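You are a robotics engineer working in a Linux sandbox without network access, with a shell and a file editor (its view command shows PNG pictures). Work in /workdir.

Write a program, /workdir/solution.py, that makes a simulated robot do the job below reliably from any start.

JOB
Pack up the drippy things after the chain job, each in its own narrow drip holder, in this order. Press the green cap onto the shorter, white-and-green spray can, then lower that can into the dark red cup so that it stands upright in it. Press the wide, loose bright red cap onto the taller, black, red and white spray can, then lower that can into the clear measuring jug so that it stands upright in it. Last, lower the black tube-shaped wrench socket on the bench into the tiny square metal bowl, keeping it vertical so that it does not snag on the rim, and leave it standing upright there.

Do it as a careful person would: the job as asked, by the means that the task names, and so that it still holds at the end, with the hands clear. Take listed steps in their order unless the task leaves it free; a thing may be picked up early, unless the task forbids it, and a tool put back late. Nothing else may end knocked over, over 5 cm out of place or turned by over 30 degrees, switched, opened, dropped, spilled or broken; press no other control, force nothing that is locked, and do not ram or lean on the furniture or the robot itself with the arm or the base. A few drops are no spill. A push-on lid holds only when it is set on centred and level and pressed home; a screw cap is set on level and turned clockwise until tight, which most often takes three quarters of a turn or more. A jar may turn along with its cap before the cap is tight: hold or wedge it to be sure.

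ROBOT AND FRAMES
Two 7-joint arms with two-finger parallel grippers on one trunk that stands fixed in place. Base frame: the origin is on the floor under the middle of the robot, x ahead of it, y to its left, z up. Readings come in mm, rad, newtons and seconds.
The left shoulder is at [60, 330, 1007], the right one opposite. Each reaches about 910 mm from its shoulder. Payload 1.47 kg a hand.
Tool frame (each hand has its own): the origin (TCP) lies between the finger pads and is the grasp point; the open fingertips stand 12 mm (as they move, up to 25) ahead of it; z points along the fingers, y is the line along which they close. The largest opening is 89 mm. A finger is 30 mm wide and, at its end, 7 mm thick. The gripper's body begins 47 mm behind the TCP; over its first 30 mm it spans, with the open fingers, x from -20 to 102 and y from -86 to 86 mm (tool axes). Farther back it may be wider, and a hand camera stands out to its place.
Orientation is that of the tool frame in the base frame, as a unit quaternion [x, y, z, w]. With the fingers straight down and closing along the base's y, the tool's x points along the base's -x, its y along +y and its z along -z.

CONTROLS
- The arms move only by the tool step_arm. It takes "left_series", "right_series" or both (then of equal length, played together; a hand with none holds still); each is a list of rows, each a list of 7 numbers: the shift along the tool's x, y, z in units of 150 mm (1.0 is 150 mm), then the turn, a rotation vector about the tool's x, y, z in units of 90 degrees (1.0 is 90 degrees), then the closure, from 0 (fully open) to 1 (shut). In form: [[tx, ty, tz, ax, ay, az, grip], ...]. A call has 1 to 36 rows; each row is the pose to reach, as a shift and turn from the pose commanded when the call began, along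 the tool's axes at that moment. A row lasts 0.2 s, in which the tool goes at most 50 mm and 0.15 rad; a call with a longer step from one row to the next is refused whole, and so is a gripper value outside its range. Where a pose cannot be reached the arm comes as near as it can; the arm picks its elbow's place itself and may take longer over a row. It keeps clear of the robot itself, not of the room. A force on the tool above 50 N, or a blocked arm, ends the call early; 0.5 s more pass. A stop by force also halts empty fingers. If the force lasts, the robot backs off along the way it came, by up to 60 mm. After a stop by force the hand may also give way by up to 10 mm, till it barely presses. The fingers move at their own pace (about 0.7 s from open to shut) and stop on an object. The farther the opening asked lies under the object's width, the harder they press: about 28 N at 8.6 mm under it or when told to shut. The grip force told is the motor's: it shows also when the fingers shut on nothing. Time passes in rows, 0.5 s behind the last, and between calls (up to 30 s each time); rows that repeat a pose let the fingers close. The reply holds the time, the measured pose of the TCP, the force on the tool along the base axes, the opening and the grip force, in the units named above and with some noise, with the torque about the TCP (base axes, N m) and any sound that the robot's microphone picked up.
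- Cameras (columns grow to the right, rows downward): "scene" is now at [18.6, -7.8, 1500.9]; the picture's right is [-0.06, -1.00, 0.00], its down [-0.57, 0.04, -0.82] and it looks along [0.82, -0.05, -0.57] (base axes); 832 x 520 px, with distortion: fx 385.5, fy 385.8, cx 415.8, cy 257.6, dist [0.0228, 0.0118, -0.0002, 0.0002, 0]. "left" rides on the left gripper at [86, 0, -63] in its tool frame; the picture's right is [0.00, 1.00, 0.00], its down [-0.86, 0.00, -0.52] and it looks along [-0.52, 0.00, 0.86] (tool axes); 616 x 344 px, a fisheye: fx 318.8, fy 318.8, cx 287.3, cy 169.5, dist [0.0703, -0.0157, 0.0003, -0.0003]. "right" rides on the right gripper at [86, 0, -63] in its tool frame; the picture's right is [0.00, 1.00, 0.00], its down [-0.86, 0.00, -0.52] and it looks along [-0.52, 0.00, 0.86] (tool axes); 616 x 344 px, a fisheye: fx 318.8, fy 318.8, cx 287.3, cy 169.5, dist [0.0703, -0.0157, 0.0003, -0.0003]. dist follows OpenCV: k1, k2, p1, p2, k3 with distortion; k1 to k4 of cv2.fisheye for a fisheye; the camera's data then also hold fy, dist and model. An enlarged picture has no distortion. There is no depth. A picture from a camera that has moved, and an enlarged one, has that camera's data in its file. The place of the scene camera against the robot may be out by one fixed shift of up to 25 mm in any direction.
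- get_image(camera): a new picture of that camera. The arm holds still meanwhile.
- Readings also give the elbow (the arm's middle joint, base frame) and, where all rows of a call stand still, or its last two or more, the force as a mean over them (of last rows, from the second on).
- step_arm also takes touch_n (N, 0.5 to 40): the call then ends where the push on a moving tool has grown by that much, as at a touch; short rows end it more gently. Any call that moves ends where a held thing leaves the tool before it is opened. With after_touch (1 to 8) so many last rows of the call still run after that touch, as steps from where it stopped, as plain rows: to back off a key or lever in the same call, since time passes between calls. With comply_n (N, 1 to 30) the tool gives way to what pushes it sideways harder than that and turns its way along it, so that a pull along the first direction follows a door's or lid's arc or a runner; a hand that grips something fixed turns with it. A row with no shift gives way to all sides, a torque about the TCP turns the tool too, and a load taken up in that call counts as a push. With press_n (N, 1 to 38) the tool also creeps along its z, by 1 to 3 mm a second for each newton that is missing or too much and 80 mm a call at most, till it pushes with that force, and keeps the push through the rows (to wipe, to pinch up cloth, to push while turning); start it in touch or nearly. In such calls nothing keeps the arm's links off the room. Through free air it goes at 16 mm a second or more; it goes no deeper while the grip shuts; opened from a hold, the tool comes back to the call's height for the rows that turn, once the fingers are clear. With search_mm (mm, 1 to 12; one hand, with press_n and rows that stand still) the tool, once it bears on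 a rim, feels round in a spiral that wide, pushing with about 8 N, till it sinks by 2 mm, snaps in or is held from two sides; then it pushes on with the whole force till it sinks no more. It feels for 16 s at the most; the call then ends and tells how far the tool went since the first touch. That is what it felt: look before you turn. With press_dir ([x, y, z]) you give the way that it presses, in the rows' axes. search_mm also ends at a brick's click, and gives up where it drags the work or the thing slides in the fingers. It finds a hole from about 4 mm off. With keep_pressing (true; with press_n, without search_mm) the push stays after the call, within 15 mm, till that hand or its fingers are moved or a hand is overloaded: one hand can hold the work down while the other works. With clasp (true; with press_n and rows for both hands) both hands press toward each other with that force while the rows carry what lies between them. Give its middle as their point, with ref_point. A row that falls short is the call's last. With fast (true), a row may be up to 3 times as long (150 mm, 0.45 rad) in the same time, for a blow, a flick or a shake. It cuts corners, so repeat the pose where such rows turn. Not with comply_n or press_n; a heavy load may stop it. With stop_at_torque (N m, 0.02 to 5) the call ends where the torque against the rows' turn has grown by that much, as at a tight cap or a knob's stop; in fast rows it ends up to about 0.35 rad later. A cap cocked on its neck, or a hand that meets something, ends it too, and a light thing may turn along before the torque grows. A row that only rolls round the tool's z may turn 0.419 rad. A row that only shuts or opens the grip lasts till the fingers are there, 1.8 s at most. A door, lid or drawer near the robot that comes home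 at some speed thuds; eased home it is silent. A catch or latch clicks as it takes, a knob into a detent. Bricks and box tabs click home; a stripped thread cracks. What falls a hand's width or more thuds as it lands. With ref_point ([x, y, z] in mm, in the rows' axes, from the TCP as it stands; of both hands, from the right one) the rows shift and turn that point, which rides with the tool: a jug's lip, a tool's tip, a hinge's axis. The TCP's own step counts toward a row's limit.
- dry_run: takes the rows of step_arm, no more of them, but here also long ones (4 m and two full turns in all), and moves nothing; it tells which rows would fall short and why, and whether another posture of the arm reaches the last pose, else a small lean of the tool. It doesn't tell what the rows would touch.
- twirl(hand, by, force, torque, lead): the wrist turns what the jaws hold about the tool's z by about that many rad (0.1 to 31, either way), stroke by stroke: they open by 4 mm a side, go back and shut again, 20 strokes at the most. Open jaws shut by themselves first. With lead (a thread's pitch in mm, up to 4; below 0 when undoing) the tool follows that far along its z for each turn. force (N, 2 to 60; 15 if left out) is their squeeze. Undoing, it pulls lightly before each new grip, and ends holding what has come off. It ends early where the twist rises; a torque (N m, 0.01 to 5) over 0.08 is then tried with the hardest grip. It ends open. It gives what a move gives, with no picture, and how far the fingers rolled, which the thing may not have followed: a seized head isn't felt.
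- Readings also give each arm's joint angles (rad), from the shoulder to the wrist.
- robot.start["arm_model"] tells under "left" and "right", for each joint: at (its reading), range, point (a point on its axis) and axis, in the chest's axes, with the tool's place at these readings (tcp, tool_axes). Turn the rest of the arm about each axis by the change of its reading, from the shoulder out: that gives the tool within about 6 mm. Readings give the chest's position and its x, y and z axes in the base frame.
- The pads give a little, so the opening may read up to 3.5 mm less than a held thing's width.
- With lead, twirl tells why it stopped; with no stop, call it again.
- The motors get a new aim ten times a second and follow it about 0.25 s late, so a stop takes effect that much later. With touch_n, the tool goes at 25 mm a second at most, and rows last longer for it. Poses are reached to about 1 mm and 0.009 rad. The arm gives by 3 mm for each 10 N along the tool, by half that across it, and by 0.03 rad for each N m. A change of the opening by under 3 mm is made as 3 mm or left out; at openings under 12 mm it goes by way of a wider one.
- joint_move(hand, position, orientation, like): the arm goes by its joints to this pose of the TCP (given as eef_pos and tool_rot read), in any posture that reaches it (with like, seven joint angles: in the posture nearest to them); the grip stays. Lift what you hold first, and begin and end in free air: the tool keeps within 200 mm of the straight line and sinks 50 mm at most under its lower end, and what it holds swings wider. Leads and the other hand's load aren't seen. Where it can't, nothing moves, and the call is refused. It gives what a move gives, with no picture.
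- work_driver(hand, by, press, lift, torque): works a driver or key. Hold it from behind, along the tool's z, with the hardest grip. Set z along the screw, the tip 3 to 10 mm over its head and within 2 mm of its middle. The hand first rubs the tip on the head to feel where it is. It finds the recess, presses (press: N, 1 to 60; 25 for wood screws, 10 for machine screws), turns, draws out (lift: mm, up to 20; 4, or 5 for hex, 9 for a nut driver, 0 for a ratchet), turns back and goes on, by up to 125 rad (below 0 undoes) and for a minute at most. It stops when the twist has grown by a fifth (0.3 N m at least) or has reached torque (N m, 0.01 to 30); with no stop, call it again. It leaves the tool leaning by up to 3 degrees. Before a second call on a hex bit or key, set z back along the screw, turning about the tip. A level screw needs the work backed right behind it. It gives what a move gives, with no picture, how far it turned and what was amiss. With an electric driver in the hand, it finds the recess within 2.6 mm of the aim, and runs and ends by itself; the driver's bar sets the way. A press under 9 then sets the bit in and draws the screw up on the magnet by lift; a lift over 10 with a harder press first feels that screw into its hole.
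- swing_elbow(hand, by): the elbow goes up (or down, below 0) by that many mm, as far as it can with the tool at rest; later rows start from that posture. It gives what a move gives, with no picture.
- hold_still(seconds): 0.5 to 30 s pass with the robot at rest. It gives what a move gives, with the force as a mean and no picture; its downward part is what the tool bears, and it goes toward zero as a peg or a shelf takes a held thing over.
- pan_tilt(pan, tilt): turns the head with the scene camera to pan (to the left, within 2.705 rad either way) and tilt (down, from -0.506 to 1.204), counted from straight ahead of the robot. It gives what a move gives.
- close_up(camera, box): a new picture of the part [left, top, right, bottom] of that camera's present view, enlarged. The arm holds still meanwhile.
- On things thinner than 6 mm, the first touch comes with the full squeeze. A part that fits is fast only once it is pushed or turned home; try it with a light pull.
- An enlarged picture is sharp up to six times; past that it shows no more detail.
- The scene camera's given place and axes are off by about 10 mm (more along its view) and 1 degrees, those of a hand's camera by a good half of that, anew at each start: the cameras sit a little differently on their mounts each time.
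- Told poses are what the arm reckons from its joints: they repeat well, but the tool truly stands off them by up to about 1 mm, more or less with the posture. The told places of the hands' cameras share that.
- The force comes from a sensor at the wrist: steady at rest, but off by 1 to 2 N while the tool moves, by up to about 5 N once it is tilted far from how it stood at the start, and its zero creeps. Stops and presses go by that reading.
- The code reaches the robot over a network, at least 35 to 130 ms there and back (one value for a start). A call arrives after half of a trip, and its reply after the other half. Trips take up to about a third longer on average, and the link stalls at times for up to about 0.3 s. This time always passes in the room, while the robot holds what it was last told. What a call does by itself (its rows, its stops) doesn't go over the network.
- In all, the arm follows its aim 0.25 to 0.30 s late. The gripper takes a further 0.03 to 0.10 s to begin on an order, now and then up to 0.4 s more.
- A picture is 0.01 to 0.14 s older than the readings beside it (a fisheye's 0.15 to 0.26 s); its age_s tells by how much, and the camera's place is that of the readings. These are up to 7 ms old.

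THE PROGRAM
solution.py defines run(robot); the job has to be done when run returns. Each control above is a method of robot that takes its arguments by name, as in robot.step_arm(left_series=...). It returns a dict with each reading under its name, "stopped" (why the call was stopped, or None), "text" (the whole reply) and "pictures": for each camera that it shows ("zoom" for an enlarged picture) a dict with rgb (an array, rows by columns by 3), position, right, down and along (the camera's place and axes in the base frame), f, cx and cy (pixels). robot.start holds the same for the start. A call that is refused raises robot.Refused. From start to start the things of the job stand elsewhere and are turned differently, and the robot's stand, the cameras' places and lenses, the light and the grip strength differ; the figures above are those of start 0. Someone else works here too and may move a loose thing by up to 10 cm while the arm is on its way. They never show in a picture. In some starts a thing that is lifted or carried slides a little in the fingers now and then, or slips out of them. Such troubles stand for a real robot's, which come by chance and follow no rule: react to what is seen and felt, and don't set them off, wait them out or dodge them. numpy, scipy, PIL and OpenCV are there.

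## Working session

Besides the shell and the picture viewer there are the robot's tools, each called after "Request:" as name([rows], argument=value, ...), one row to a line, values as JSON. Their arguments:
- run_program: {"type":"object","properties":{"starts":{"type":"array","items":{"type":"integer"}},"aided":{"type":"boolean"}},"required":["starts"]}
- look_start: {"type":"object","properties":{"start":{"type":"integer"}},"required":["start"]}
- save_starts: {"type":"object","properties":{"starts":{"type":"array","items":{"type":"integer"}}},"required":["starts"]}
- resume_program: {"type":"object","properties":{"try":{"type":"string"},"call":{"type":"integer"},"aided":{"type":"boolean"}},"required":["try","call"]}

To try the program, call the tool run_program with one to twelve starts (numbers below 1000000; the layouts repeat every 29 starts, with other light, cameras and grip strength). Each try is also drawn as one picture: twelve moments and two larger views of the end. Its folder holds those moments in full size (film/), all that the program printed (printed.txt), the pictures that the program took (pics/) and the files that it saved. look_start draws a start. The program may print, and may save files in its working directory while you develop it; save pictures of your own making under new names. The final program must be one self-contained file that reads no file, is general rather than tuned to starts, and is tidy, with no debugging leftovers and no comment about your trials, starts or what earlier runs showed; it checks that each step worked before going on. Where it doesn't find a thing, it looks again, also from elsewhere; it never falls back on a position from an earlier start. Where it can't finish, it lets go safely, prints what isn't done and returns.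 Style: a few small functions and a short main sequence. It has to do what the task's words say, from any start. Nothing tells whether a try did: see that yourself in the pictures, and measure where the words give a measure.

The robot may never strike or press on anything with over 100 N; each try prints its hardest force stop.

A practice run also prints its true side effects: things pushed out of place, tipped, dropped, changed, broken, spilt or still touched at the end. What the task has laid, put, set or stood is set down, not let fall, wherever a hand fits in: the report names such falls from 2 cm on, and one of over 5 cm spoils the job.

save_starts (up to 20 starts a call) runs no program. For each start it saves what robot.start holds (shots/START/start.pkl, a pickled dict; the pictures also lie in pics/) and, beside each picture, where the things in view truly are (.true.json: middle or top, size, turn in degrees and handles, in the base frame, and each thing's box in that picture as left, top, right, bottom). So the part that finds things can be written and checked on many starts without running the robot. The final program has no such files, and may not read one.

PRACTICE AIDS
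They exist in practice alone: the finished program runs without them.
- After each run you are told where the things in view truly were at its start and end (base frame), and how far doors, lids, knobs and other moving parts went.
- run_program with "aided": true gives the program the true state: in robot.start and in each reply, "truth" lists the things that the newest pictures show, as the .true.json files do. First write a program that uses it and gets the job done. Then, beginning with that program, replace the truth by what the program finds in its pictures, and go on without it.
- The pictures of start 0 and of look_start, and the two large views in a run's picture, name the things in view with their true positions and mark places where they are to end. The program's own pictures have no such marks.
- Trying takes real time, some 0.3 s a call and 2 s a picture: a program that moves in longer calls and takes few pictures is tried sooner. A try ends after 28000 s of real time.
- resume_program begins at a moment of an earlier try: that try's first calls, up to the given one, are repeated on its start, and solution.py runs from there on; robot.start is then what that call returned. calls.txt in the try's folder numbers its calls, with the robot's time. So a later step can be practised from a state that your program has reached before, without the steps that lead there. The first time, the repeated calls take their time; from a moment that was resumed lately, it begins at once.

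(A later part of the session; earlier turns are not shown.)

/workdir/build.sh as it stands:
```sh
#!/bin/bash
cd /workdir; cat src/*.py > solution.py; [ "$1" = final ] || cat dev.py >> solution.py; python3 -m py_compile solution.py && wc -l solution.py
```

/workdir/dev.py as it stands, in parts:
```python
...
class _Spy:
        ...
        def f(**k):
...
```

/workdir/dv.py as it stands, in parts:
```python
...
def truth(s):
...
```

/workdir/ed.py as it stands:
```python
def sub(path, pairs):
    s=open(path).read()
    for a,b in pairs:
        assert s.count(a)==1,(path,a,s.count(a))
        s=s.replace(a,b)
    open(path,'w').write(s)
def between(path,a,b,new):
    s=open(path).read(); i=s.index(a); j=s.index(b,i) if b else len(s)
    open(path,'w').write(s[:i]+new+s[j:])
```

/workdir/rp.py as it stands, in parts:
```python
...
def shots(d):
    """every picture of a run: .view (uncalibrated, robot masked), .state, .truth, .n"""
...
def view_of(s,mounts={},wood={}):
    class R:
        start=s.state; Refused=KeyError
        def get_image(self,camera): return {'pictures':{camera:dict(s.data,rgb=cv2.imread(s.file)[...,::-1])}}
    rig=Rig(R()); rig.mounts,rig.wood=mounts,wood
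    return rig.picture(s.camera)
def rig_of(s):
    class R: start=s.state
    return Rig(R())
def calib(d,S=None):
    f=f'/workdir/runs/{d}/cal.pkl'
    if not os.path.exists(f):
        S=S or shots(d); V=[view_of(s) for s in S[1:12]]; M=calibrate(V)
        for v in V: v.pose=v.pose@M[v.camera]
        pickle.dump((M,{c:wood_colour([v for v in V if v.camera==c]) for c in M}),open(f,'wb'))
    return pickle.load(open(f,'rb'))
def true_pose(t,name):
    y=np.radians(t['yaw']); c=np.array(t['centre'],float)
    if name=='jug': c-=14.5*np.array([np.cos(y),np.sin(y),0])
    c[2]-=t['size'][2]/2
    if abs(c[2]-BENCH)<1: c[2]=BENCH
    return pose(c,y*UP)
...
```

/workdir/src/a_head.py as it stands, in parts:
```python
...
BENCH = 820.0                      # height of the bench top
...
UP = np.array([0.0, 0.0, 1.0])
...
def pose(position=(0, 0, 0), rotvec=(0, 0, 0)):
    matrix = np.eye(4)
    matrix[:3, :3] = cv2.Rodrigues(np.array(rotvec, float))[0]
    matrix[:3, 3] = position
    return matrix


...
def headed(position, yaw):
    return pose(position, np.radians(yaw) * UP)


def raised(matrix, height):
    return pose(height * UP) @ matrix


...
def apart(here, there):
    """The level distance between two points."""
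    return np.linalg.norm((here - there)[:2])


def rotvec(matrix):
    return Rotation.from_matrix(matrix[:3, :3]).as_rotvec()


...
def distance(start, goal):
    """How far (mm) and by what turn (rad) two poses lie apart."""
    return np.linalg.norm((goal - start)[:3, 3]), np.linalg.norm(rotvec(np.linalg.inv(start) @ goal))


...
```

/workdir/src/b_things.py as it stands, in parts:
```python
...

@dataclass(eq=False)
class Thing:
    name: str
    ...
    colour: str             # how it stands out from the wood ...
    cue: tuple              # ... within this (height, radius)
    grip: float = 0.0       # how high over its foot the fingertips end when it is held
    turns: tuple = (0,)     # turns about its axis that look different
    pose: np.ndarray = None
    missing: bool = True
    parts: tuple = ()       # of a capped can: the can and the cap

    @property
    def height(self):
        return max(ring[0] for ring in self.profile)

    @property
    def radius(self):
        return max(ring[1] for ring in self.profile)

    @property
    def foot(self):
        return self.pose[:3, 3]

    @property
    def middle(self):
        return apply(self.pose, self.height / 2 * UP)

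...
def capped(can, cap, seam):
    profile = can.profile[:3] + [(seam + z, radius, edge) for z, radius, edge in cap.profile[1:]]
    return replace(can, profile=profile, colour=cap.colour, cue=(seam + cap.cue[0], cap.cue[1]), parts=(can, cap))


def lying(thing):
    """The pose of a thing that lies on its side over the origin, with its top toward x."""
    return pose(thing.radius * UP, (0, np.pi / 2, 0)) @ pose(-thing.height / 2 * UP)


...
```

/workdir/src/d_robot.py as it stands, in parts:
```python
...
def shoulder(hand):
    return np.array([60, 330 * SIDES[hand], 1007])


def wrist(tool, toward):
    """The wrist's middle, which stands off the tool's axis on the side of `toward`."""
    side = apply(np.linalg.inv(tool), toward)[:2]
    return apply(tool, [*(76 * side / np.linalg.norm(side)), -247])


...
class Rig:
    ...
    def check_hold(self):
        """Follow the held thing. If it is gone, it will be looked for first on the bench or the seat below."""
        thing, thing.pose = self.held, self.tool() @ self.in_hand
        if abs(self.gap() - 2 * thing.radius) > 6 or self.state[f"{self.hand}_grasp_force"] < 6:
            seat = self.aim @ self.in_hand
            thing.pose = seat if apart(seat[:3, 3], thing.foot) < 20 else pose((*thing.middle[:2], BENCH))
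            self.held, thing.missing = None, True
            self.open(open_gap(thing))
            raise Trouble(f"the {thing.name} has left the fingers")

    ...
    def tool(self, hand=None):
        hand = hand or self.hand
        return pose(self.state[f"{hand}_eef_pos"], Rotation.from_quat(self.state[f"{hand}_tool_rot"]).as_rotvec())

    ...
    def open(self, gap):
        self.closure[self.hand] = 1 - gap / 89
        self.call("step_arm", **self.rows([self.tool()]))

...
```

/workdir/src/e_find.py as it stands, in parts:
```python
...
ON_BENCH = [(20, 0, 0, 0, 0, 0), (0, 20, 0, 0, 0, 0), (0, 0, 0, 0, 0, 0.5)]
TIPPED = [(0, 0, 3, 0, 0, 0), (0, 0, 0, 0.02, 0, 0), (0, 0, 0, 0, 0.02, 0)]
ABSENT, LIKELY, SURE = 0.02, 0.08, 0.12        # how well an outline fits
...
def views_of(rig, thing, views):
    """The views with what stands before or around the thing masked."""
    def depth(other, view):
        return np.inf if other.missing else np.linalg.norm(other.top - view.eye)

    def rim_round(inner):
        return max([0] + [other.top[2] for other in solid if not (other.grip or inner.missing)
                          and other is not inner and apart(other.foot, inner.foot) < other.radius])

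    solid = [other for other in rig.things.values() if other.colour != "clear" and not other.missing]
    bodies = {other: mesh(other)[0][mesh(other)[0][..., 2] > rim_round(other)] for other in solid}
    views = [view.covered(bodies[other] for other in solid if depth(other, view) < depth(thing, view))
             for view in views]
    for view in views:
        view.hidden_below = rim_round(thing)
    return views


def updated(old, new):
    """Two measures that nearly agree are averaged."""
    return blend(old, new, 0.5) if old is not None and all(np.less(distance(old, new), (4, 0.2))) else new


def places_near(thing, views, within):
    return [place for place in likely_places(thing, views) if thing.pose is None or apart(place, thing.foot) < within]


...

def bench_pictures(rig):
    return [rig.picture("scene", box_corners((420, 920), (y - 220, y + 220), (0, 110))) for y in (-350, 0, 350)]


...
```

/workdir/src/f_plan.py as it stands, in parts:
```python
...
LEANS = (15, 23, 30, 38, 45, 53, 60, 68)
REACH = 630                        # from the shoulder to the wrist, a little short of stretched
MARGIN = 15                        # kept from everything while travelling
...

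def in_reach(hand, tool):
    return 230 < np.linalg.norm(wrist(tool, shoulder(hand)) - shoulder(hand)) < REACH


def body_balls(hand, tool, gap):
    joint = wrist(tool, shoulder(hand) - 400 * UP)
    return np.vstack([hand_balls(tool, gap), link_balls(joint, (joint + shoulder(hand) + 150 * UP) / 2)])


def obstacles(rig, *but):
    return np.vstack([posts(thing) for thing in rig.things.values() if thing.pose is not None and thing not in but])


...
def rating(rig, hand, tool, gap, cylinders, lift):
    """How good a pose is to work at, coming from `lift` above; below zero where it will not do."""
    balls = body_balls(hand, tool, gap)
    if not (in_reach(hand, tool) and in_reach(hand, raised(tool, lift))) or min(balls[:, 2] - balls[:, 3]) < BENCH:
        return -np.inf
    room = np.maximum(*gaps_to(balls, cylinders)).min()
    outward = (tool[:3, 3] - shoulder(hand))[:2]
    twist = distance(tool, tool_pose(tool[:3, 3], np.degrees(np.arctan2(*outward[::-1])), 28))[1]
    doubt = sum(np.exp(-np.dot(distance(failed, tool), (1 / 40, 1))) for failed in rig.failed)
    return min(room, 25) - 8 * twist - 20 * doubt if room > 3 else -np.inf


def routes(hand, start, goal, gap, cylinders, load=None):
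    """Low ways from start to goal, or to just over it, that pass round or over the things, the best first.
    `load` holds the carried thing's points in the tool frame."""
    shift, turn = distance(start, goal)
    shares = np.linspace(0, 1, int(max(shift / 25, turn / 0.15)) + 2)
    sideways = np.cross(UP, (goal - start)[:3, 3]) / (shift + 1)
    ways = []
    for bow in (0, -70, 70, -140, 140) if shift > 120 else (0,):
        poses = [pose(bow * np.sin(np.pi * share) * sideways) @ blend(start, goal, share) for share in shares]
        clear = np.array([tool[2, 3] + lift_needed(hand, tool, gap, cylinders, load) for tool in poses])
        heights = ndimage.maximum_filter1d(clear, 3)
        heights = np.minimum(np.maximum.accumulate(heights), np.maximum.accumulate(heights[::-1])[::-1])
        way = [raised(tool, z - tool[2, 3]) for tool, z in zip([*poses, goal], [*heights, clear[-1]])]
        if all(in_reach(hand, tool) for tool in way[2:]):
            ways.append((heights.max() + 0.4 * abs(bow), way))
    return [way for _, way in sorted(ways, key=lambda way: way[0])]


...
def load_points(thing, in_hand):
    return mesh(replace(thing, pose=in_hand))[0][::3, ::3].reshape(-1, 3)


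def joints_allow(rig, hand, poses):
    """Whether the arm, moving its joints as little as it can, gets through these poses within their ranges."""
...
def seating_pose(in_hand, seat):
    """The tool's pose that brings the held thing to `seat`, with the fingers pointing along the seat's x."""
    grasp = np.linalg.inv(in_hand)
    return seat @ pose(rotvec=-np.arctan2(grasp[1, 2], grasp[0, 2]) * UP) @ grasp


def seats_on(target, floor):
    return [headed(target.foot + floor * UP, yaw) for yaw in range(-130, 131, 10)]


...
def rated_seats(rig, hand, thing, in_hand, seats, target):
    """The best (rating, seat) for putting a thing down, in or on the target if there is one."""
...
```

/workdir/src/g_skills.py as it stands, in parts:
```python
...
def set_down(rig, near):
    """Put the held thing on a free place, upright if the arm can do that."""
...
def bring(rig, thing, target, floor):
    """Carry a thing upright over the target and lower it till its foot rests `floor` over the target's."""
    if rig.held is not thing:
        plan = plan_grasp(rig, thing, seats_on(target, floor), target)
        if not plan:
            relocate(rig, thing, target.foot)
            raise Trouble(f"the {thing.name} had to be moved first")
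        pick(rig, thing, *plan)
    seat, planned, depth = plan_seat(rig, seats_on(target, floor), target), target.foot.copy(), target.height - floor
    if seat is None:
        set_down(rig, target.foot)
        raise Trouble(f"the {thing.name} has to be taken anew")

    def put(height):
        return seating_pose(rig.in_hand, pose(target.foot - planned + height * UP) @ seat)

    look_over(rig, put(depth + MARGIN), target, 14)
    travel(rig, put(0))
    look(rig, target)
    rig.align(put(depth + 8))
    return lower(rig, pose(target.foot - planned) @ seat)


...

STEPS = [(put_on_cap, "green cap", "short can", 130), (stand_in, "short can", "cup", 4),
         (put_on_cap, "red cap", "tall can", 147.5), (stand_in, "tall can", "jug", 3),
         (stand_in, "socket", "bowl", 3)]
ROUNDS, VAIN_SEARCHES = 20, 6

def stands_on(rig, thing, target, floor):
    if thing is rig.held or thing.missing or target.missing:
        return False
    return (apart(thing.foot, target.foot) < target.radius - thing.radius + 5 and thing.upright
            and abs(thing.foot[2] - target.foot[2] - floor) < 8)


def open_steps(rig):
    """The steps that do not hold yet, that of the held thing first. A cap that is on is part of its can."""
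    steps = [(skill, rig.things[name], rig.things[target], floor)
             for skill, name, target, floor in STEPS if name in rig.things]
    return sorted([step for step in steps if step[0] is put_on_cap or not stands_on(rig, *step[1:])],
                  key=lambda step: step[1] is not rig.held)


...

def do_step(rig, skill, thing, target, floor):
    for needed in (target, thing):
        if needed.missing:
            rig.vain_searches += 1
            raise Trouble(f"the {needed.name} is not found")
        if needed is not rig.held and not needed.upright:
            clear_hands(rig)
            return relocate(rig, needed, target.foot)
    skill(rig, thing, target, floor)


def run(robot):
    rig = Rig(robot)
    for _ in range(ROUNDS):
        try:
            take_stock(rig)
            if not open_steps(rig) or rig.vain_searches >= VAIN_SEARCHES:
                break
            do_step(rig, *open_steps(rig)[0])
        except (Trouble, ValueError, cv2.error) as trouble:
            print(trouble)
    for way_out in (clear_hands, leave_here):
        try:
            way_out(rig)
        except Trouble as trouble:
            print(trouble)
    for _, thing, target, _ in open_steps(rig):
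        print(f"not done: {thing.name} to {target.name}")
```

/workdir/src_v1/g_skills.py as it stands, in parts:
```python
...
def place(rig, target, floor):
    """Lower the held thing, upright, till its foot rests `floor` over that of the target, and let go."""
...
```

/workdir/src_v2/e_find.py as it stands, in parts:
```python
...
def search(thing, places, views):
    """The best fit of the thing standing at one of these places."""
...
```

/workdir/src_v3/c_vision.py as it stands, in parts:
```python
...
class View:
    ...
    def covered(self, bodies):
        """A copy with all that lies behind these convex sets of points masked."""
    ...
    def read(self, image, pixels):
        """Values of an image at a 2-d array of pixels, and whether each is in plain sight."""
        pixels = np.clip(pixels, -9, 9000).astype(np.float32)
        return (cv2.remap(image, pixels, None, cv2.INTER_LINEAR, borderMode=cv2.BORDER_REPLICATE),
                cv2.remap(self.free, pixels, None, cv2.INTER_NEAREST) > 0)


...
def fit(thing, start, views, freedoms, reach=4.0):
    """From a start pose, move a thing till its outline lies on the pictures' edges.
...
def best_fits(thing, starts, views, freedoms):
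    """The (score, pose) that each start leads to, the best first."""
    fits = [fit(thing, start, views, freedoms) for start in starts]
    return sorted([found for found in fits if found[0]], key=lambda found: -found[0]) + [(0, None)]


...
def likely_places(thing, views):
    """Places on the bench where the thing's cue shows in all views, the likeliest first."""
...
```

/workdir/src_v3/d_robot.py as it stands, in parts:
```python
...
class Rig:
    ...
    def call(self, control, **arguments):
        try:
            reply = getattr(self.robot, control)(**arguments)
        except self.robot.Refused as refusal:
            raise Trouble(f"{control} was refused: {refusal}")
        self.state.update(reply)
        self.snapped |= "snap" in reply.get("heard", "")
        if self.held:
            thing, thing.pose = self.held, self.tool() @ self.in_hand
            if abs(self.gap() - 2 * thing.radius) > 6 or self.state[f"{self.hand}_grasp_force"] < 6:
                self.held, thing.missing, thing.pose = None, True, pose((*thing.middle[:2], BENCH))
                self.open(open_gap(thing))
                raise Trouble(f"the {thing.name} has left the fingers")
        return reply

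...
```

View /workdir/my/m.png

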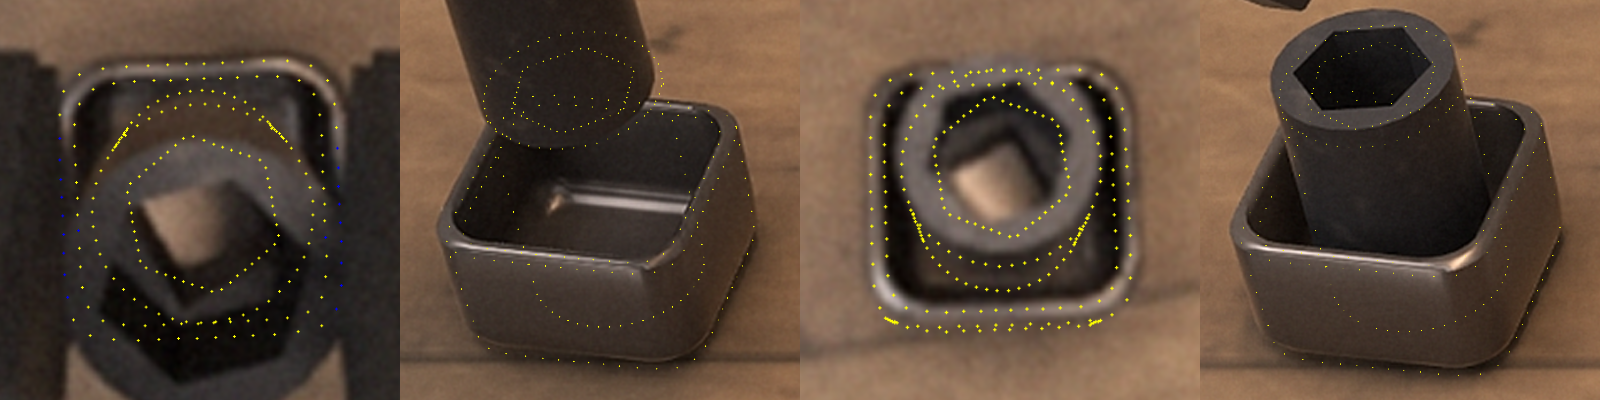

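```bash
cd /workdir; cat > t38.py <<'E'
from rp import *
import rp
d='027_start103'; S=shots(d); s=[s for s in S if s.n<=123][-1]; rig=rig_of(s); T=rig.things; tr=S[11].truth
for k in T: T[k].pose,T[k].missing=true_pose(tr[k],k),False
T['short can']=capped(T['short can'],T.pop('green cap'),130); th=T['short can']; th.pose=true_pose(s.truth['short can'],'short can'); th.pose[2,3]=820+rig.tool()[2,3]-970.7
rig.held=th; rig.in_hand=np.linalg.inv(rig.tool())@th.pose
for r,seat in rated_seats(rig,'left',th,rig.in_hand,seats_on(T['cup'],4),T['cup']):
    put=seating_pose(rig.in_hand,seat); ws=routes('left',rig.tool(),put,65,obstacles(rig,th),load_points(th,rig.in_hand))
    print(round(r,1),np.degrees(rotvec(seat)[2]).round(),[np.linalg.norm(wrist(raised(put,h),shoulder('left'))-shoulder('left')).round(1) for h in (0,56)],len(ws),[joints_allow(rig,'left',[*w,put]) for w in ws])
m=s.state['arm_model']['left']; p=np.array(m['point']); print(np.linalg.norm(p[3]-p[0]),np.linalg.norm(p[4]-p[3]))
E
python3 t38.py
```

```text
297.7033926578601 351.13144262512293
```

```bash
cd /workdir; python3 - <<'E'
from ed import *
sub('src/f_plan.py',[
('''def in_reach(hand, tool):
    return 230 < np.linalg.norm(wrist(tool, shoulder(hand)) - shoulder(hand)) < REACH
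''','''def spare_reach(hand, tool):
    stretch = np.linalg.norm(wrist(tool, shoulder(hand)) - shoulder(hand))
    return min(stretch - REACH[0], REACH[1] - stretch)
'''),
('REACH = 630                        # from the shoulder to the wrist, a little short of stretched','REACH = (230, 630)                 # from the shoulder to the wrist, a little short of folded and stretched'),
('''    balls = body_balls(hand, tool, gap)
    if not (in_reach(hand, tool) and in_reach(hand, raised(tool, lift))) or min(balls[:, 2] - balls[:, 3]) < BENCH:
''','''    balls, spare = body_balls(hand, tool, gap), min(spare_reach(hand, tool), spare_reach(hand, raised(tool, lift)))
    if spare < 0 or min(balls[:, 2] - balls[:, 3]) < BENCH:
'''),
('return min(room, 25) - 8 * twist','return min(room, 25) + min(spare, 10) / 2 - 8 * twist'),
('if all(in_reach(hand, tool) for tool in way[2:]):','if all(spare_reach(hand, tool) > 0 for tool in way[2:]):'),
])
sub('src/d_robot.py',[
('''        """Follow the held thing. If it is gone, it will be looked for first on the bench or the seat below."""
''','''        """Follow the held thing. If it is gone, it will be looked for first on the bench below."""
'''),
('''            seat = self.aim @ self.in_hand
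            thing.pose = seat if apart(seat[:3, 3], thing.foot) < 20 else pose((*thing.middle[:2], BENCH))
            self.held, thing.missing = None, True
''','''            self.held, thing.missing, thing.pose = None, True, pose((*thing.middle[:2], BENCH))
''')])
sub('src/b_things.py',[('''@dataclass(eq=False)
class Thing:''','''# In the job's order: what is to stand on what, and how high over that one's foot.
SEATS = {"green cap": ("short can", 130), "short can": ("cup", 4),
         "red cap": ("tall can", 147.5), "tall can": ("jug", 3), "socket": ("bowl", 3)}


@dataclass(eq=False)
class Thing:'''),
('''    @property
    def upright(self):''','''    @property
    def is_cap(self):
        return self.name.endswith("cap")

    @property
    def upright(self):''')])
sub('src/g_skills.py',[
('''    if seat is None:
        set_down(rig, target.foot)
''','''    if seat is None:
        rig.failed.append(rig.aim)
        set_down(rig, target.foot)
'''),
('''STEPS = [(put_on_cap, "green cap", "short can", 130), (stand_in, "short can", "cup", 4),
         (put_on_cap, "red cap", "tall can", 147.5), (stand_in, "tall can", "jug", 3),
         (stand_in, "socket", "bowl", 3)]
''',''),
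('''    steps = [(skill, rig.things[name], rig.things[target], floor)
             for skill, name, target, floor in STEPS if name in rig.things]
    return sorted([step for step in steps if step[0] is put_on_cap or not stands_on(rig, *step[1:])],
                  key=lambda step: step[1] is not rig.held)
''','''    steps = [(rig.things[name], rig.things[target], floor)
             for name, (target, floor) in SEATS.items() if name in rig.things]
    return sorted([step for step in steps if step[0].is_cap or not stands_on(rig, *step)],
                  key=lambda step: step[0] is not rig.held)
'''),
('def do_step(rig, skill, thing, target, floor):','def do_step(rig, thing, target, floor):'),
('''    skill(rig, thing, target, floor)
''','''    skill = put_on_cap if thing.is_cap else stand_in
    skill(rig, thing, target, floor)
'''),
('for _, thing, target, _ in open_steps(rig):','for thing, target, _ in open_steps(rig):'),
])
between('src/e_find.py','def places_near','def bench_pictures','''def places_near(rig, thing, views, within):
    """The likely places on the bench, at most `within` from where the thing was."""
    return [place for place in likely_places(thing, views)
            if thing.pose is None or apart(place, thing.foot) < within and place[0] > rig.front - 70]


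def search_standing(rig, thing, views, within):
    views = views_of(rig, thing, views)
    places = places_near(rig, thing, views, within)[:12]
    starts = [headed(place, turn) for place in places for turn in thing.turns[:3]]
    score, found = best_fits(thing, starts, views, ON_BENCH)[0]
    if score > ABSENT and thing.turns[3:]:
        stayed = not thing.missing and distance(thing.pose, found)[0] < 5
        starts = [thing.pose] if stayed else [headed(found[:3, 3], turn) for turn in thing.turns]
        return best_fits(thing, starts, views, ON_BENCH)[0]
    return score, found


def search_seated(rig, thing, views, within):
    """The best fit of the thing standing where the job wants it."""
    name, floor = SEATS[thing.name]
    target = rig.things[name]
    if target.missing or not target.upright or apart(target.foot, thing.foot) > within:
        return 0, None
    guess = replace(thing, pose=raised(target.pose, floor), missing=False)
    shifts = itertools.product((-3, 0, 3), (-3, 0, 3), [0])
    starts = [headed(guess.foot + shift, turn) for shift in shifts for turn in thing.turns]
    score, found = best_fits(guess, starts, views_of(rig, guess, views), ON_BENCH)[0]
    return score * (score > SURE), found


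def search_fallen(rig, thing, views, within):
    """The best fit of the thing lying on its side or, for a cap, upside down."""
    if within < np.inf:
        return 0, None
    views = views_of(rig, thing, views)
    places = places_near(rig, replace(thing, cue=(thing.radius, thing.cue[1])), views, within)[:4]
    on_side = lying(thing) @ pose((thing.height / 2 - 0.9 * thing.cue[0]) * UP)
    starts = [headed(place, turn) @ on_side for place in places for turn in range(0, 360, 8)]
    starts = [found @ pose(along * UP) for _, found in best_fits(thing, starts, views, ON_BENCH)[:-1][:8]
              for along in range(-35, 36, 7)]
    if thing.is_cap:
        starts += [pose(place + thing.height * UP, (np.pi, 0, 0)) for place in places]
    score, found = best_fits(thing, starts, views, ON_BENCH + TIPPED)[0]
    return score * (score > SURE), found


def find(rig, thing, views, within=np.inf):
    """Put the thing where these views show it, at most `within` from where it was, or mark it missing."""
    last, searches = thing.pose, [search_standing]
    score, best = 0, None
    if last is not None:
        score, best = fit(thing, last, views_of(rig, thing, views), ON_BENCH + TIPPED * (not thing.upright))
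        searches += [search_seated, search_fallen] * (thing.name in SEATS)
    if score is None and not thing.missing:
        return
    if thing.missing or score < SURE:
        bar = 0 if thing.missing else max(1.3 * score, LIKELY)
        match, found = max([search(rig, thing, views, within) for search in searches], key=lambda result: result[0])
        if match > max(bar, score or 0):
            score, best = match, found
    if (score or 0) > LIKELY:
        thing.pose, thing.missing = updated(last, best), False
    elif not thing.missing:
        thing.missing = score < ABSENT


''')
sub('src/e_find.py',[('''    views = [view.covered(bodies[other] for other in solid if depth(other, view) < depth(thing, view))
             for view in views]
''','''    others = [other for other in solid if other.name != thing.name]
    views = [view.covered(bodies[other] for other in others if depth(other, view) < depth(thing, view))
             for view in views]
''')])
E
cat > t39.py <<'E'
from rp import *
import rp
d='027_start108'; S=shots(d); M,W=calib(d,S)
def setup(s):
    rig=rig_of(s); T=rig.things; rig.front=541
    for k in T: T[k].pose,T[k].missing=pose((-2,-.5,0))@true_pose((s.truth|S[11].truth|{a:b for a,b in s.truth.items()})[k],k),False
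    T['short can']=capped(T['short can'],T.pop('green cap'),130); T['tall can']=capped(T['tall can'],T.pop('red cap'),147.5)
    return rig,T
for ns,missing in (((240,241),False),(range(243,276),True),(range(286,319),True),(range(320,352),True),(range(452,484),True),((206,207,208),True)):
    ss=[s for s in S if s.n in ns]; rig,T=setup(ss[-1]); V=[view_of(s,M,W) for s in ss]; th=T['socket']; th.pose=pose((691.1,254.7,823)); th.missing=missing
    t=time.time(); print([(f.__name__,round(r[0],2),None if r[1] is None else r[1][:3,3].round(1)) for f in (search_standing,search_seated,search_fallen) for r in [f(rig,th,V,np.inf if missing else 130)]],round(time.time()-t))
E
python3 t39.py
```

```text
[('search_standing', -0.01, array([685.7, 254.4, 820. ])), ('search_seated', 0.0, array([693.3, 254.8, 823. ])), ('search_fallen', 0, None)] 1
[('search_standing', 0.01, array([699.9, 253.7, 820. ])), ('search_seated', 0.19, array([694.9, 256.8, 823. ])), ('search_fallen', 0.0, array([998.4, -30.8, 832.9]))] 23
[('search_standing', 0.0, array([977.6,   8.6, 820. ])), ('search_seated', 0.2, array([695. , 257.1, 823. ])), ('search_fallen', 0.0, array([1003.8,  -31.4,  834.1]))] 24
[('search_standing', -0.01, array([ 831.4, -260. ,  820. ])), ('search_seated', 0.19, array([694.8, 256.9, 823. ])), ('search_fallen', 0.0, array([1004.5,   -8.8,  834. ]))] 26
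[('search_standing', 0.03, array([699.5, 253.3, 820. ])), ('search_seated', 0.18, array([694.8, 256.9, 823. ])), ('search_fallen', 0.0, array([992.3,  21.3, 835.9]))] 26
[('search_standing', 0.34, array([795. ,  51.1, 820. ])), ('search_seated', 0.0, array([679. , 252.9, 823. ])), ('search_fallen', 0.26, array([792.4,  24.7, 834. ]))] 7
```

```bash
cd /workdir; cat > es.py <<'E'
import glob,re,sys,numpy as np
for pre in sys.argv[1:]:
    out=[]
    for d in sorted(glob.glob(f'runs/{pre}*')):
        L=open(d+'/log.txt').read().split('\n')
        E=np.array([eval(re.search(r'err (\[.*?\])',l).group(1)) for l in L[:8] if 'err [' in l])
        rel=[]
        for a,b in zip(L,L[1:]):
            if ' hold ' in a and ' find ' in b and a.split()[0]==b.split()[0] and 'err [' in a and 'err [' in b:
                ea,eb=[np.array(eval(re.search(r'err (\[.*?\])',l).group(1))) for l in (a,b)]; rel.append((a.split()[2],np.hypot(*(ea-eb)[:2])))
        last={}
        for k,v in rel: last[k]=v
        out.append(f"{d.split('start')[1]}:({E[:,0].mean():.1f},{E[:,1].mean():.1f}) "+'/'.join(f'{v:.1f}' for v in last.values()))
    print(pre,'; '.join(out))
E
python3 es.py 019 025 027
```

```text
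019 0:(-0.7,0.9) 0.8/1.1/0.8/1.2/0.6; 1:(-0.0,1.0) 0.6/0.8/1.1/0.8/0.3; 13:(0.2,-0.8) 0.5/0.5/4.7/1.9/0.9; 2:(-0.4,0.5) 0.6/0.4/0.9/1.6/0.2; 21:(-0.8,-0.5) 0.8/0.4/0.6/1.0/0.9; 22:(0.2,0.7) 1.1/0.6/0.3/0.9/0.7; 23:(-0.6,-0.3) 0.4/0.4/0.4/0.6/0.2; 24:(0.4,-1.0) 0.6/0.7/0.5/1.1/1.3; 25:(-0.8,-0.2) 1.2/0.7/0.9/1.3/0.9; 26:(-0.1,0.6) 0.8/0.4/0.5/1.6/0.4; 27:(-0.7,-1.4) 0.5/0.3/0.4/1.4/0.9; 28:(0.5,0.3) 0.3/0.4/0.7/1.3/0.6
025 13:(0.1,-0.6) 1.4/1.3/0.4/1.2/0.5; 15:(-0.2,0.6) 0.4/0.6/0.3/0.4/1.7; 16:(-0.6,1.0) 0.6/0.5/0.6/1.1/1.4; 18:(-0.3,0.8) 1.3/1.7/0.4/1.8/0.9; 19:(0.0,-0.9) 0.6/1.3/0.3/0.6/1.1; 20:(0.9,0.8) 0.8/0.6/0.2/1.5/0.8; 21:(-0.6,-0.4) 0.4/2.9/0.2/1.3/0.7; 22:(0.1,0.6) 0.4/0.4/1.1/1.3/0.2; 3:(0.1,-0.2) 0.5/0.4/0.2/1.6/0.6; 7:(0.2,0.2) 0.5/2.1/0.3/1.0/1.1
027 100:(0.2,-0.0) 0.3/0.3/0.3/0.7/0.8; 101:(-0.3,1.2) 1.0/1.8/0.9/0.8/0.7; 102:(-0.4,-0.1) 0.2/0.8/1.4/1.4/1.7; 103:(0.2,0.2) 0.4/0.7/0.3/1.4/0.2; 104:(-0.7,0.3) 0.8/0.9/0.4/1.7/0.5; 105:(0.2,0.3) 0.2/1.1/1.0/0.4/0.5; 106:(0.3,-1.3) 0.4/0.8/1.4/0.4/0.2; 107:(0.1,-0.4) 0.4/0.9/2.4/1.3/0.1; 108:(-1.1,-0.2) 0.4/1.8/0.8/1.1/1.8; 109:(-1.4,1.8) 1.2/1.7/1.4/0.9/0.8; 110:(-0.2,-0.5) 0.5/0.9/0.6/0.6/0.5; 111:(0.5,0.6) 0.3/0.4/0.2/1.5/1.2
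```

```bash
cd /workdir; ./build.sh; grep -n "in_reach\|STEPS" solution.py
```

```text
1322 solution.py
```

Request:
run_program(starts=[103,108,112,113,114,115,116,117,118,119,120,121], aided=true)

```text
start 103: the program ran to its end; ended at 441 s after 310 calls; force stops 0; side effects: none; picture: runs/028_start103/film.png
truly, at the start (base frame, mm): chain lube can middle [530.0, 232.0, 901.0], turned -127.0 degrees; dark red parts cup middle [812.0, 97.0, 843.0], turned -149.0 degrees; spray can middle [674.0, -277.0, 909.0], turned -91.0 degrees; measuring jug middle [636.0, 10.0, 892.0], turned 84.0 degrees; extra-large impact socket middle [657.0, 147.0, 840.0], turned 9.0 degrees; float bowl middle [526.0, -164.0, 832.0], turned -143.0 degrees
truly, at the end (base frame, mm): chain lube can middle [816.0, 98.0, 905.0], turned -145.0 degrees; dark red parts cup middle [812.0, 97.0, 843.0], turned -149.0 degrees; spray can middle [635.0, -5.0, 913.0], turned -61.0 degrees; measuring jug middle [636.0, 10.0, 892.0], turned 84.0 degrees; extra-large impact socket middle [526.0, -165.0, 844.0], turned 36.0 degrees; float bowl middle [526.0, -164.0, 832.0], turned -143.0 degrees
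truly, parts that move: right workbench drawer slides from 0 (shut) to 545 (open) mm: 0 at the start, 0 to 0 on the way, 0 at the end; left workbench drawer slides from 0 (shut) to 545 (open) mm: 0 at the start, 0 to 0 on the way, 0 at the end
the short can has not come along
the short can has left the fingers

start 108: the program ran to its end; ended at 406 s after 280 calls; force stops 0; side effects: none; picture: runs/028_start108/film.png
truly, at the start (base frame, mm): chain lube can middle [573.0, 150.0, 901.0], turned 35.0 degrees; dark red parts cup middle [888.0, 76.0, 843.0], turned -167.0 degrees; spray can middle [606.0, -235.0, 909.0], turned 117.0 degrees; measuring jug middle [704.0, -95.0, 892.0], turned 0.0 degrees; extra-large impact socket middle [796.0, 51.0, 840.0], turned 161.0 degrees; float bowl middle [693.0, 256.0, 832.0], turned 82.0 degrees
truly, at the end (base frame, mm): chain lube can middle [892.0, 77.0, 905.0], turned 25.0 degrees; dark red parts cup middle [888.0, 76.0, 843.0], turned -167.0 degrees; spray can middle [691.0, -94.0, 913.0], turned 127.0 degrees; measuring jug middle [704.0, -95.0, 892.0], turned 0.0 degrees; extra-large impact socket middle [693.0, 257.0, 844.0], turned 154.0 degrees; float bowl middle [693.0, 256.0, 832.0], turned 82.0 degrees
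truly, parts that move: left workbench drawer slides from 0 (shut) to 545 (open) mm: 0 at the start, 0 to 0 on the way, 0 at the end; right workbench drawer slides from 0 (shut) to 545 (open) mm: 0 at the start, 0 to 0 on the way, 0 at the end
the socket is not where it was

start 112: the program ran to its end; ended at 339 s after 259 calls; force stops 0; side effects: none; picture: runs/028_start112/film.png
truly, at the start (base frame, mm): chain lube can middle [651.0, 62.0, 901.0], turned -92.0 degrees; dark red parts cup middle [781.0, -31.0, 843.0], turned 68.0 degrees; spray can middle [646.0, -443.0, 909.0], turned 91.0 degrees; measuring jug middle [563.0, -183.0, 892.0], turned -131.0 degrees; extra-large impact socket middle [541.0, 154.0, 840.0], turned 169.0 degrees; float bowl middle [616.0, 158.0, 832.0], turned -58.0 degrees
truly, at the end (base frame, mm): chain lube can middle [782.0, -32.0, 905.0], turned -103.0 degrees; dark red parts cup middle [781.0, -31.0, 843.0], turned 68.0 degrees; spray can middle [574.0, -173.0, 913.0], turned 123.0 degrees; measuring jug middle [563.0, -183.0, 892.0], turned -131.0 degrees; extra-large impact socket middle [617.0, 157.0, 844.0], turned 159.0 degrees; float bowl middle [616.0, 158.0, 832.0], turned -58.0 degrees
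truly, parts that move: left workbench drawer slides from 0 (shut) to 545 (open) mm: 0 at the start, 0 to 0 on the way, 0 at the end; right workbench drawer slides from 0 (shut) to 545 (open) mm: 0 at the start, 0 to 0 on the way, 0 at the end
the tall can has not come along

start 113: the program ran to its end; ended at 321 s after 248 calls; force stops 0; side effects: none; picture: runs/028_start113/film.png
truly, at the start (base frame, mm): chain lube can middle [682.0, 237.0, 901.0], turned -143.0 degrees; dark red parts cup middle [706.0, 112.0, 843.0], turned -178.0 degrees; spray can middle [512.0, -165.0, 909.0], turned 106.0 degrees; measuring jug middle [558.0, 17.0, 892.0], turned -92.0 degrees; extra-large impact socket middle [491.0, 322.0, 840.0], turned -122.0 degrees; float bowl middle [594.0, 307.0, 832.0], turned -108.0 degrees
truly, at the end (base frame, mm): chain lube can middle [705.0, 112.0, 905.0], turned -154.0 degrees; dark red parts cup middle [706.0, 112.0, 843.0], turned -178.0 degrees; spray can middle [559.0, 31.0, 913.0], turned 126.0 degrees; measuring jug middle [558.0, 17.0, 892.0], turned -92.0 degrees; extra-large impact socket middle [594.0, 306.0, 844.0], turned -122.0 degrees; float bowl middle [594.0, 307.0, 832.0], turned -108.0 degrees
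truly, parts that move: right workbench drawer slides from 0 (shut) to 545 (open) mm: 0 at the start, 0 to 0 on the way, 0 at the end; left workbench drawer slides from 0 (shut) to 545 (open) mm: 0 at the start, 0 to 0 on the way, 0 at the end

start 114: the program ran to its end; ended at 330 s after 245 calls; force stops 0; side effects: none; picture: runs/028_start114/film.png
truly, at the start (base frame, mm): chain lube can middle [559.0, 186.0, 901.0], turned 1.0 degrees; dark red parts cup middle [830.0, 72.0, 843.0], turned -15.0 degrees; spray can middle [723.0, -204.0, 909.0], turned 50.0 degrees; measuring jug middle [532.0, -132.0, 892.0], turned -114.0 degrees; extra-large impact socket middle [666.0, 71.0, 840.0], turned 153.0 degrees; float bowl middle [669.0, 159.0, 832.0], turned -112.0 degrees
truly, at the end (base frame, mm): chain lube can middle [830.0, 72.0, 905.0], turned 1.0 degrees; dark red parts cup middle [830.0, 72.0, 843.0], turned -15.0 degrees; spray can middle [539.0, -118.0, 913.0], turned 59.0 degrees; measuring jug middle [532.0, -132.0, 892.0], turned -114.0 degrees; extra-large impact socket middle [669.0, 158.0, 844.0], turned 152.0 degrees; float bowl middle [669.0, 159.0, 832.0], turned -112.0 degrees
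truly, parts that move: right workbench drawer slides from 0 (shut) to 545 (open) mm: 0 at the start, 0 to 0 on the way, 0 at the end; left workbench drawer slides from 0 (shut) to 545 (open) mm: 0 at the start, 0 to 0 on the way, 0 at the end

start 115: the program ran to its end; ended at 309 s after 233 calls; force stops 0; side effects: none; picture: runs/028_start115/film.png
truly, at the start (base frame, mm): chain lube can middle [744.0, 87.0, 901.0], turned -152.0 degrees; dark red parts cup middle [733.0, -43.0, 843.0], turned -75.0 degrees; spray can middle [662.0, -447.0, 909.0], turned -176.0 degrees; measuring jug middle [505.0, -226.0, 892.0], turned 59.0 degrees; extra-large impact socket middle [583.0, -67.0, 840.0], turned 103.0 degrees; float bowl middle [495.0, 128.0, 832.0], turned 62.0 degrees
truly, at the end (base frame, mm): chain lube can middle [733.0, -43.0, 905.0], turned -162.0 degrees; dark red parts cup middle [733.0, -43.0, 843.0], turned -75.0 degrees; spray can middle [498.0, -239.0, 913.0], turned -156.0 degrees; measuring jug middle [505.0, -226.0, 892.0], turned 59.0 degrees; extra-large impact socket middle [494.0, 127.0, 844.0], turned 113.0 degrees; float bowl middle [495.0, 128.0, 832.0], turned 62.0 degrees; lid middle [498.0, -239.0, 997.0], turned 20.0 degrees
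truly, parts that move: left workbench drawer slides from 0 (shut) to 545 (open) mm: 0 at the start, 0 to 0 on the way, 0 at the end; right workbench drawer slides from 0 (shut) to 545 (open) mm: 0 at the start, 0 to 0 on the way, 0 at the end

start 116: the program ran to its end; ended at 493 s after 347 calls; force stops 0; side effects: red cup was pushed out of place; picture: runs/028_start116/film.png
truly, at the start (base frame, mm): chain lube can middle [652.0, 153.0, 901.0], turned 60.0 degrees; dark red parts cup middle [795.0, 74.0, 843.0], turned -77.0 degrees; spray can middle [671.0, -512.0, 909.0], turned -25.0 degrees; measuring jug middle [601.0, -143.0, 892.0], turned -105.0 degrees; extra-large impact socket middle [563.0, 190.0, 840.0], turned -53.0 degrees; float bowl middle [651.0, 15.0, 832.0], turned 157.0 degrees
truly, at the end (base frame, mm): chain lube can middle [849.0, 15.0, 905.0], turned 160.0 degrees; dark red parts cup middle [847.0, 15.0, 843.0], turned -78.0 degrees; spray can middle [606.0, -128.0, 913.0], turned 16.0 degrees; measuring jug middle [601.0, -143.0, 892.0], turned -105.0 degrees; extra-large impact socket middle [653.0, 15.0, 844.0], turned -63.0 degrees; float bowl middle [651.0, 15.0, 832.0], turned 157.0 degrees
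truly, parts that move: right workbench drawer slides from 0 (shut) to 545 (open) mm: 0 at the start, 0 to 0 on the way, 0 at the end; left workbench drawer slides from 0 (shut) to 545 (open) mm: 0 at the start, 0 to 0 on the way, 0 at the end
the short can has left the fingers

start 117: the program ran to its end; ended at 303 s after 236 calls; force stops 0; side effects: none; picture: runs/028_start117/film.png
truly, at the start (base frame, mm): chain lube can middle [528.0, 186.0, 901.0], turned 47.0 degrees; dark red parts cup middle [790.0, 124.0, 843.0], turned 39.0 degrees; spray can middle [601.0, -278.0, 909.0], turned 154.0 degrees; measuring jug middle [634.0, -129.0, 892.0], turned -21.0 degrees; extra-large impact socket middle [632.0, 246.0, 840.0], turned 60.0 degrees; float bowl middle [681.0, 25.0, 832.0], turned -115.0 degrees
truly, at the end (base frame, mm): chain lube can middle [791.0, 123.0, 905.0], turned 47.0 degrees; dark red parts cup middle [790.0, 124.0, 843.0], turned 39.0 degrees; spray can middle [621.0, -125.0, 913.0], turned 163.0 degrees; measuring jug middle [634.0, -129.0, 892.0], turned -21.0 degrees; extra-large impact socket middle [681.0, 24.0, 844.0], turned 41.0 degrees; float bowl middle [681.0, 25.0, 832.0], turned -115.0 degrees
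truly, parts that move: right workbench drawer slides from 0 (shut) to 545 (open) mm: 0 at the start, 0 to 0 on the way, 0 at the end; left workbench drawer slides from 0 (shut) to 545 (open) mm: 0 at the start, 0 to 0 on the way, 0 at the end

start 118: the program ran to its end; ended at 316 s after 247 calls; force stops 0; side effects: none; picture: runs/028_start118/film.png
truly, at the start (base frame, mm): chain lube can middle [678.0, 142.0, 901.0], turned 93.0 degrees; dark red parts cup middle [838.0, 90.0, 843.0], turned 134.0 degrees; spray can middle [639.0, -520.0, 909.0], turned 51.0 degrees; measuring jug middle [567.0, -153.0, 892.0], turned -20.0 degrees; extra-large impact socket middle [502.0, 112.0, 840.0], turned 66.0 degrees; float bowl middle [695.0, 59.0, 832.0], turned -31.0 degrees
truly, at the end (base frame, mm): chain lube can middle [839.0, 91.0, 905.0], turned 94.0 degrees; dark red parts cup middle [838.0, 90.0, 843.0], turned 134.0 degrees; spray can middle [554.0, -148.0, 913.0], turned 91.0 degrees; measuring jug middle [567.0, -153.0, 892.0], turned -20.0 degrees; extra-large impact socket middle [696.0, 59.0, 844.0], turned 77.0 degrees; float bowl middle [695.0, 59.0, 832.0], turned -31.0 degrees
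truly, parts that move: left workbench drawer slides from 0 (shut) to 545 (open) mm: 0 at the start, 0 to 0 on the way, 0 at the end; right workbench drawer slides from 0 (shut) to 545 (open) mm: 0 at the start, 0 to 0 on the way, 0 at the end

start 119: the program ran to its end; ended at 357 s after 248 calls; force stops 0; side effects: none; picture: runs/028_start119/film.png
truly, at the start (base frame, mm): chain lube can middle [669.0, 206.0, 901.0], turned -76.0 degrees; dark red parts cup middle [882.0, 78.0, 843.0], turned 148.0 degrees; spray can middle [594.0, -176.0, 909.0], turned -139.0 degrees; measuring jug middle [662.0, 68.0, 892.0], turned -9.0 degrees; extra-large impact socket middle [586.0, -37.0, 840.0], turned 94.0 degrees; float bowl middle [748.0, -195.0, 832.0], turned -11.0 degrees
truly, at the end (base frame, mm): chain lube can middle [884.0, 79.0, 905.0], turned -65.0 degrees; dark red parts cup middle [882.0, 78.0, 843.0], turned 148.0 degrees; spray can middle [648.0, 69.0, 913.0], turned -120.0 degrees; measuring jug middle [662.0, 68.0, 892.0], turned -9.0 degrees; extra-large impact socket middle [747.0, -193.0, 844.0], turned 75.0 degrees; float bowl middle [748.0, -195.0, 832.0], turned -11.0 degrees
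truly, parts that move: left workbench drawer slides from 0 (shut) to 545 (open) mm: 0 at the start, 0 to 0 on the way, 0 at the end; right workbench drawer slides from 0 (shut) to 545 (open) mm: 0 at the start, 0 to 0 on the way, 0 at the end

start 120: the program ran to its end; ended at 421 s after 301 calls; force stops 0; side effects: none; picture: runs/028_start120/film.png
truly, at the start (base frame, mm): chain lube can middle [502.0, 111.0, 901.0], turned 133.0 degrees; dark red parts cup middle [841.0, 133.0, 843.0], turned 94.0 degrees; spray can middle [543.0, -230.0, 909.0], turned 0.0 degrees; measuring jug middle [672.0, -154.0, 892.0], turned 88.0 degrees; extra-large impact socket middle [665.0, 208.0, 840.0], turned 108.0 degrees; float bowl middle [525.0, -142.0, 832.0], turned -112.0 degrees
truly, at the end (base frame, mm): chain lube can middle [841.0, 133.0, 905.0], turned 152.0 degrees; dark red parts cup middle [841.0, 133.0, 843.0], turned 94.0 degrees; spray can middle [673.0, -169.0, 913.0], turned 2.0 degrees; measuring jug middle [672.0, -154.0, 892.0], turned 88.0 degrees; extra-large impact socket middle [525.0, -142.0, 844.0], turned 68.0 degrees; float bowl middle [525.0, -142.0, 832.0], turned -112.0 degrees
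truly, parts that move: right workbench drawer slides from 0 (shut) to 545 (open) mm: 0 at the start, 0 to 0 on the way, 0 at the end; left workbench drawer slides from 0 (shut) to 545 (open) mm: 0 at the start, 0 to 0 on the way, 0 at the end
the tall can has left the fingers

start 121: the program ran to its end; ended at 299 s after 233 calls; force stops 0; side effects: none; picture: runs/028_start121/film.png
truly, at the start (base frame, mm): chain lube can middle [649.0, 153.0, 901.0], turned -177.0 degrees; dark red parts cup middle [688.0, 43.0, 843.0], turned 101.0 degrees; spray can middle [643.0, -524.0, 909.0], turned -127.0 degrees; measuring jug middle [574.0, -123.0, 892.0], turned -90.0 degrees; extra-large impact socket middle [574.0, 152.0, 840.0], turned -63.0 degrees; float bowl middle [620.0, 230.0, 832.0], turned 132.0 degrees
truly, at the end (base frame, mm): chain lube can middle [688.0, 44.0, 905.0], turned 173.0 degrees; dark red parts cup middle [688.0, 43.0, 843.0], turned 101.0 degrees; spray can middle [575.0, -108.0, 913.0], turned -87.0 degrees; measuring jug middle [574.0, -123.0, 892.0], turned -90.0 degrees; extra-large impact socket middle [622.0, 230.0, 844.0], turned -55.0 degrees; float bowl middle [620.0, 230.0, 832.0], turned 133.0 degrees
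truly, parts that move: right workbench drawer slides from 0 (shut) to 545 (open) mm: 0 at the start, 0 to 0 on the way, 0 at the end; left workbench drawer slides from 0 (shut) to 545 (open) mm: 0 at the start, 0 to 0 on the way, 0 at the end
```

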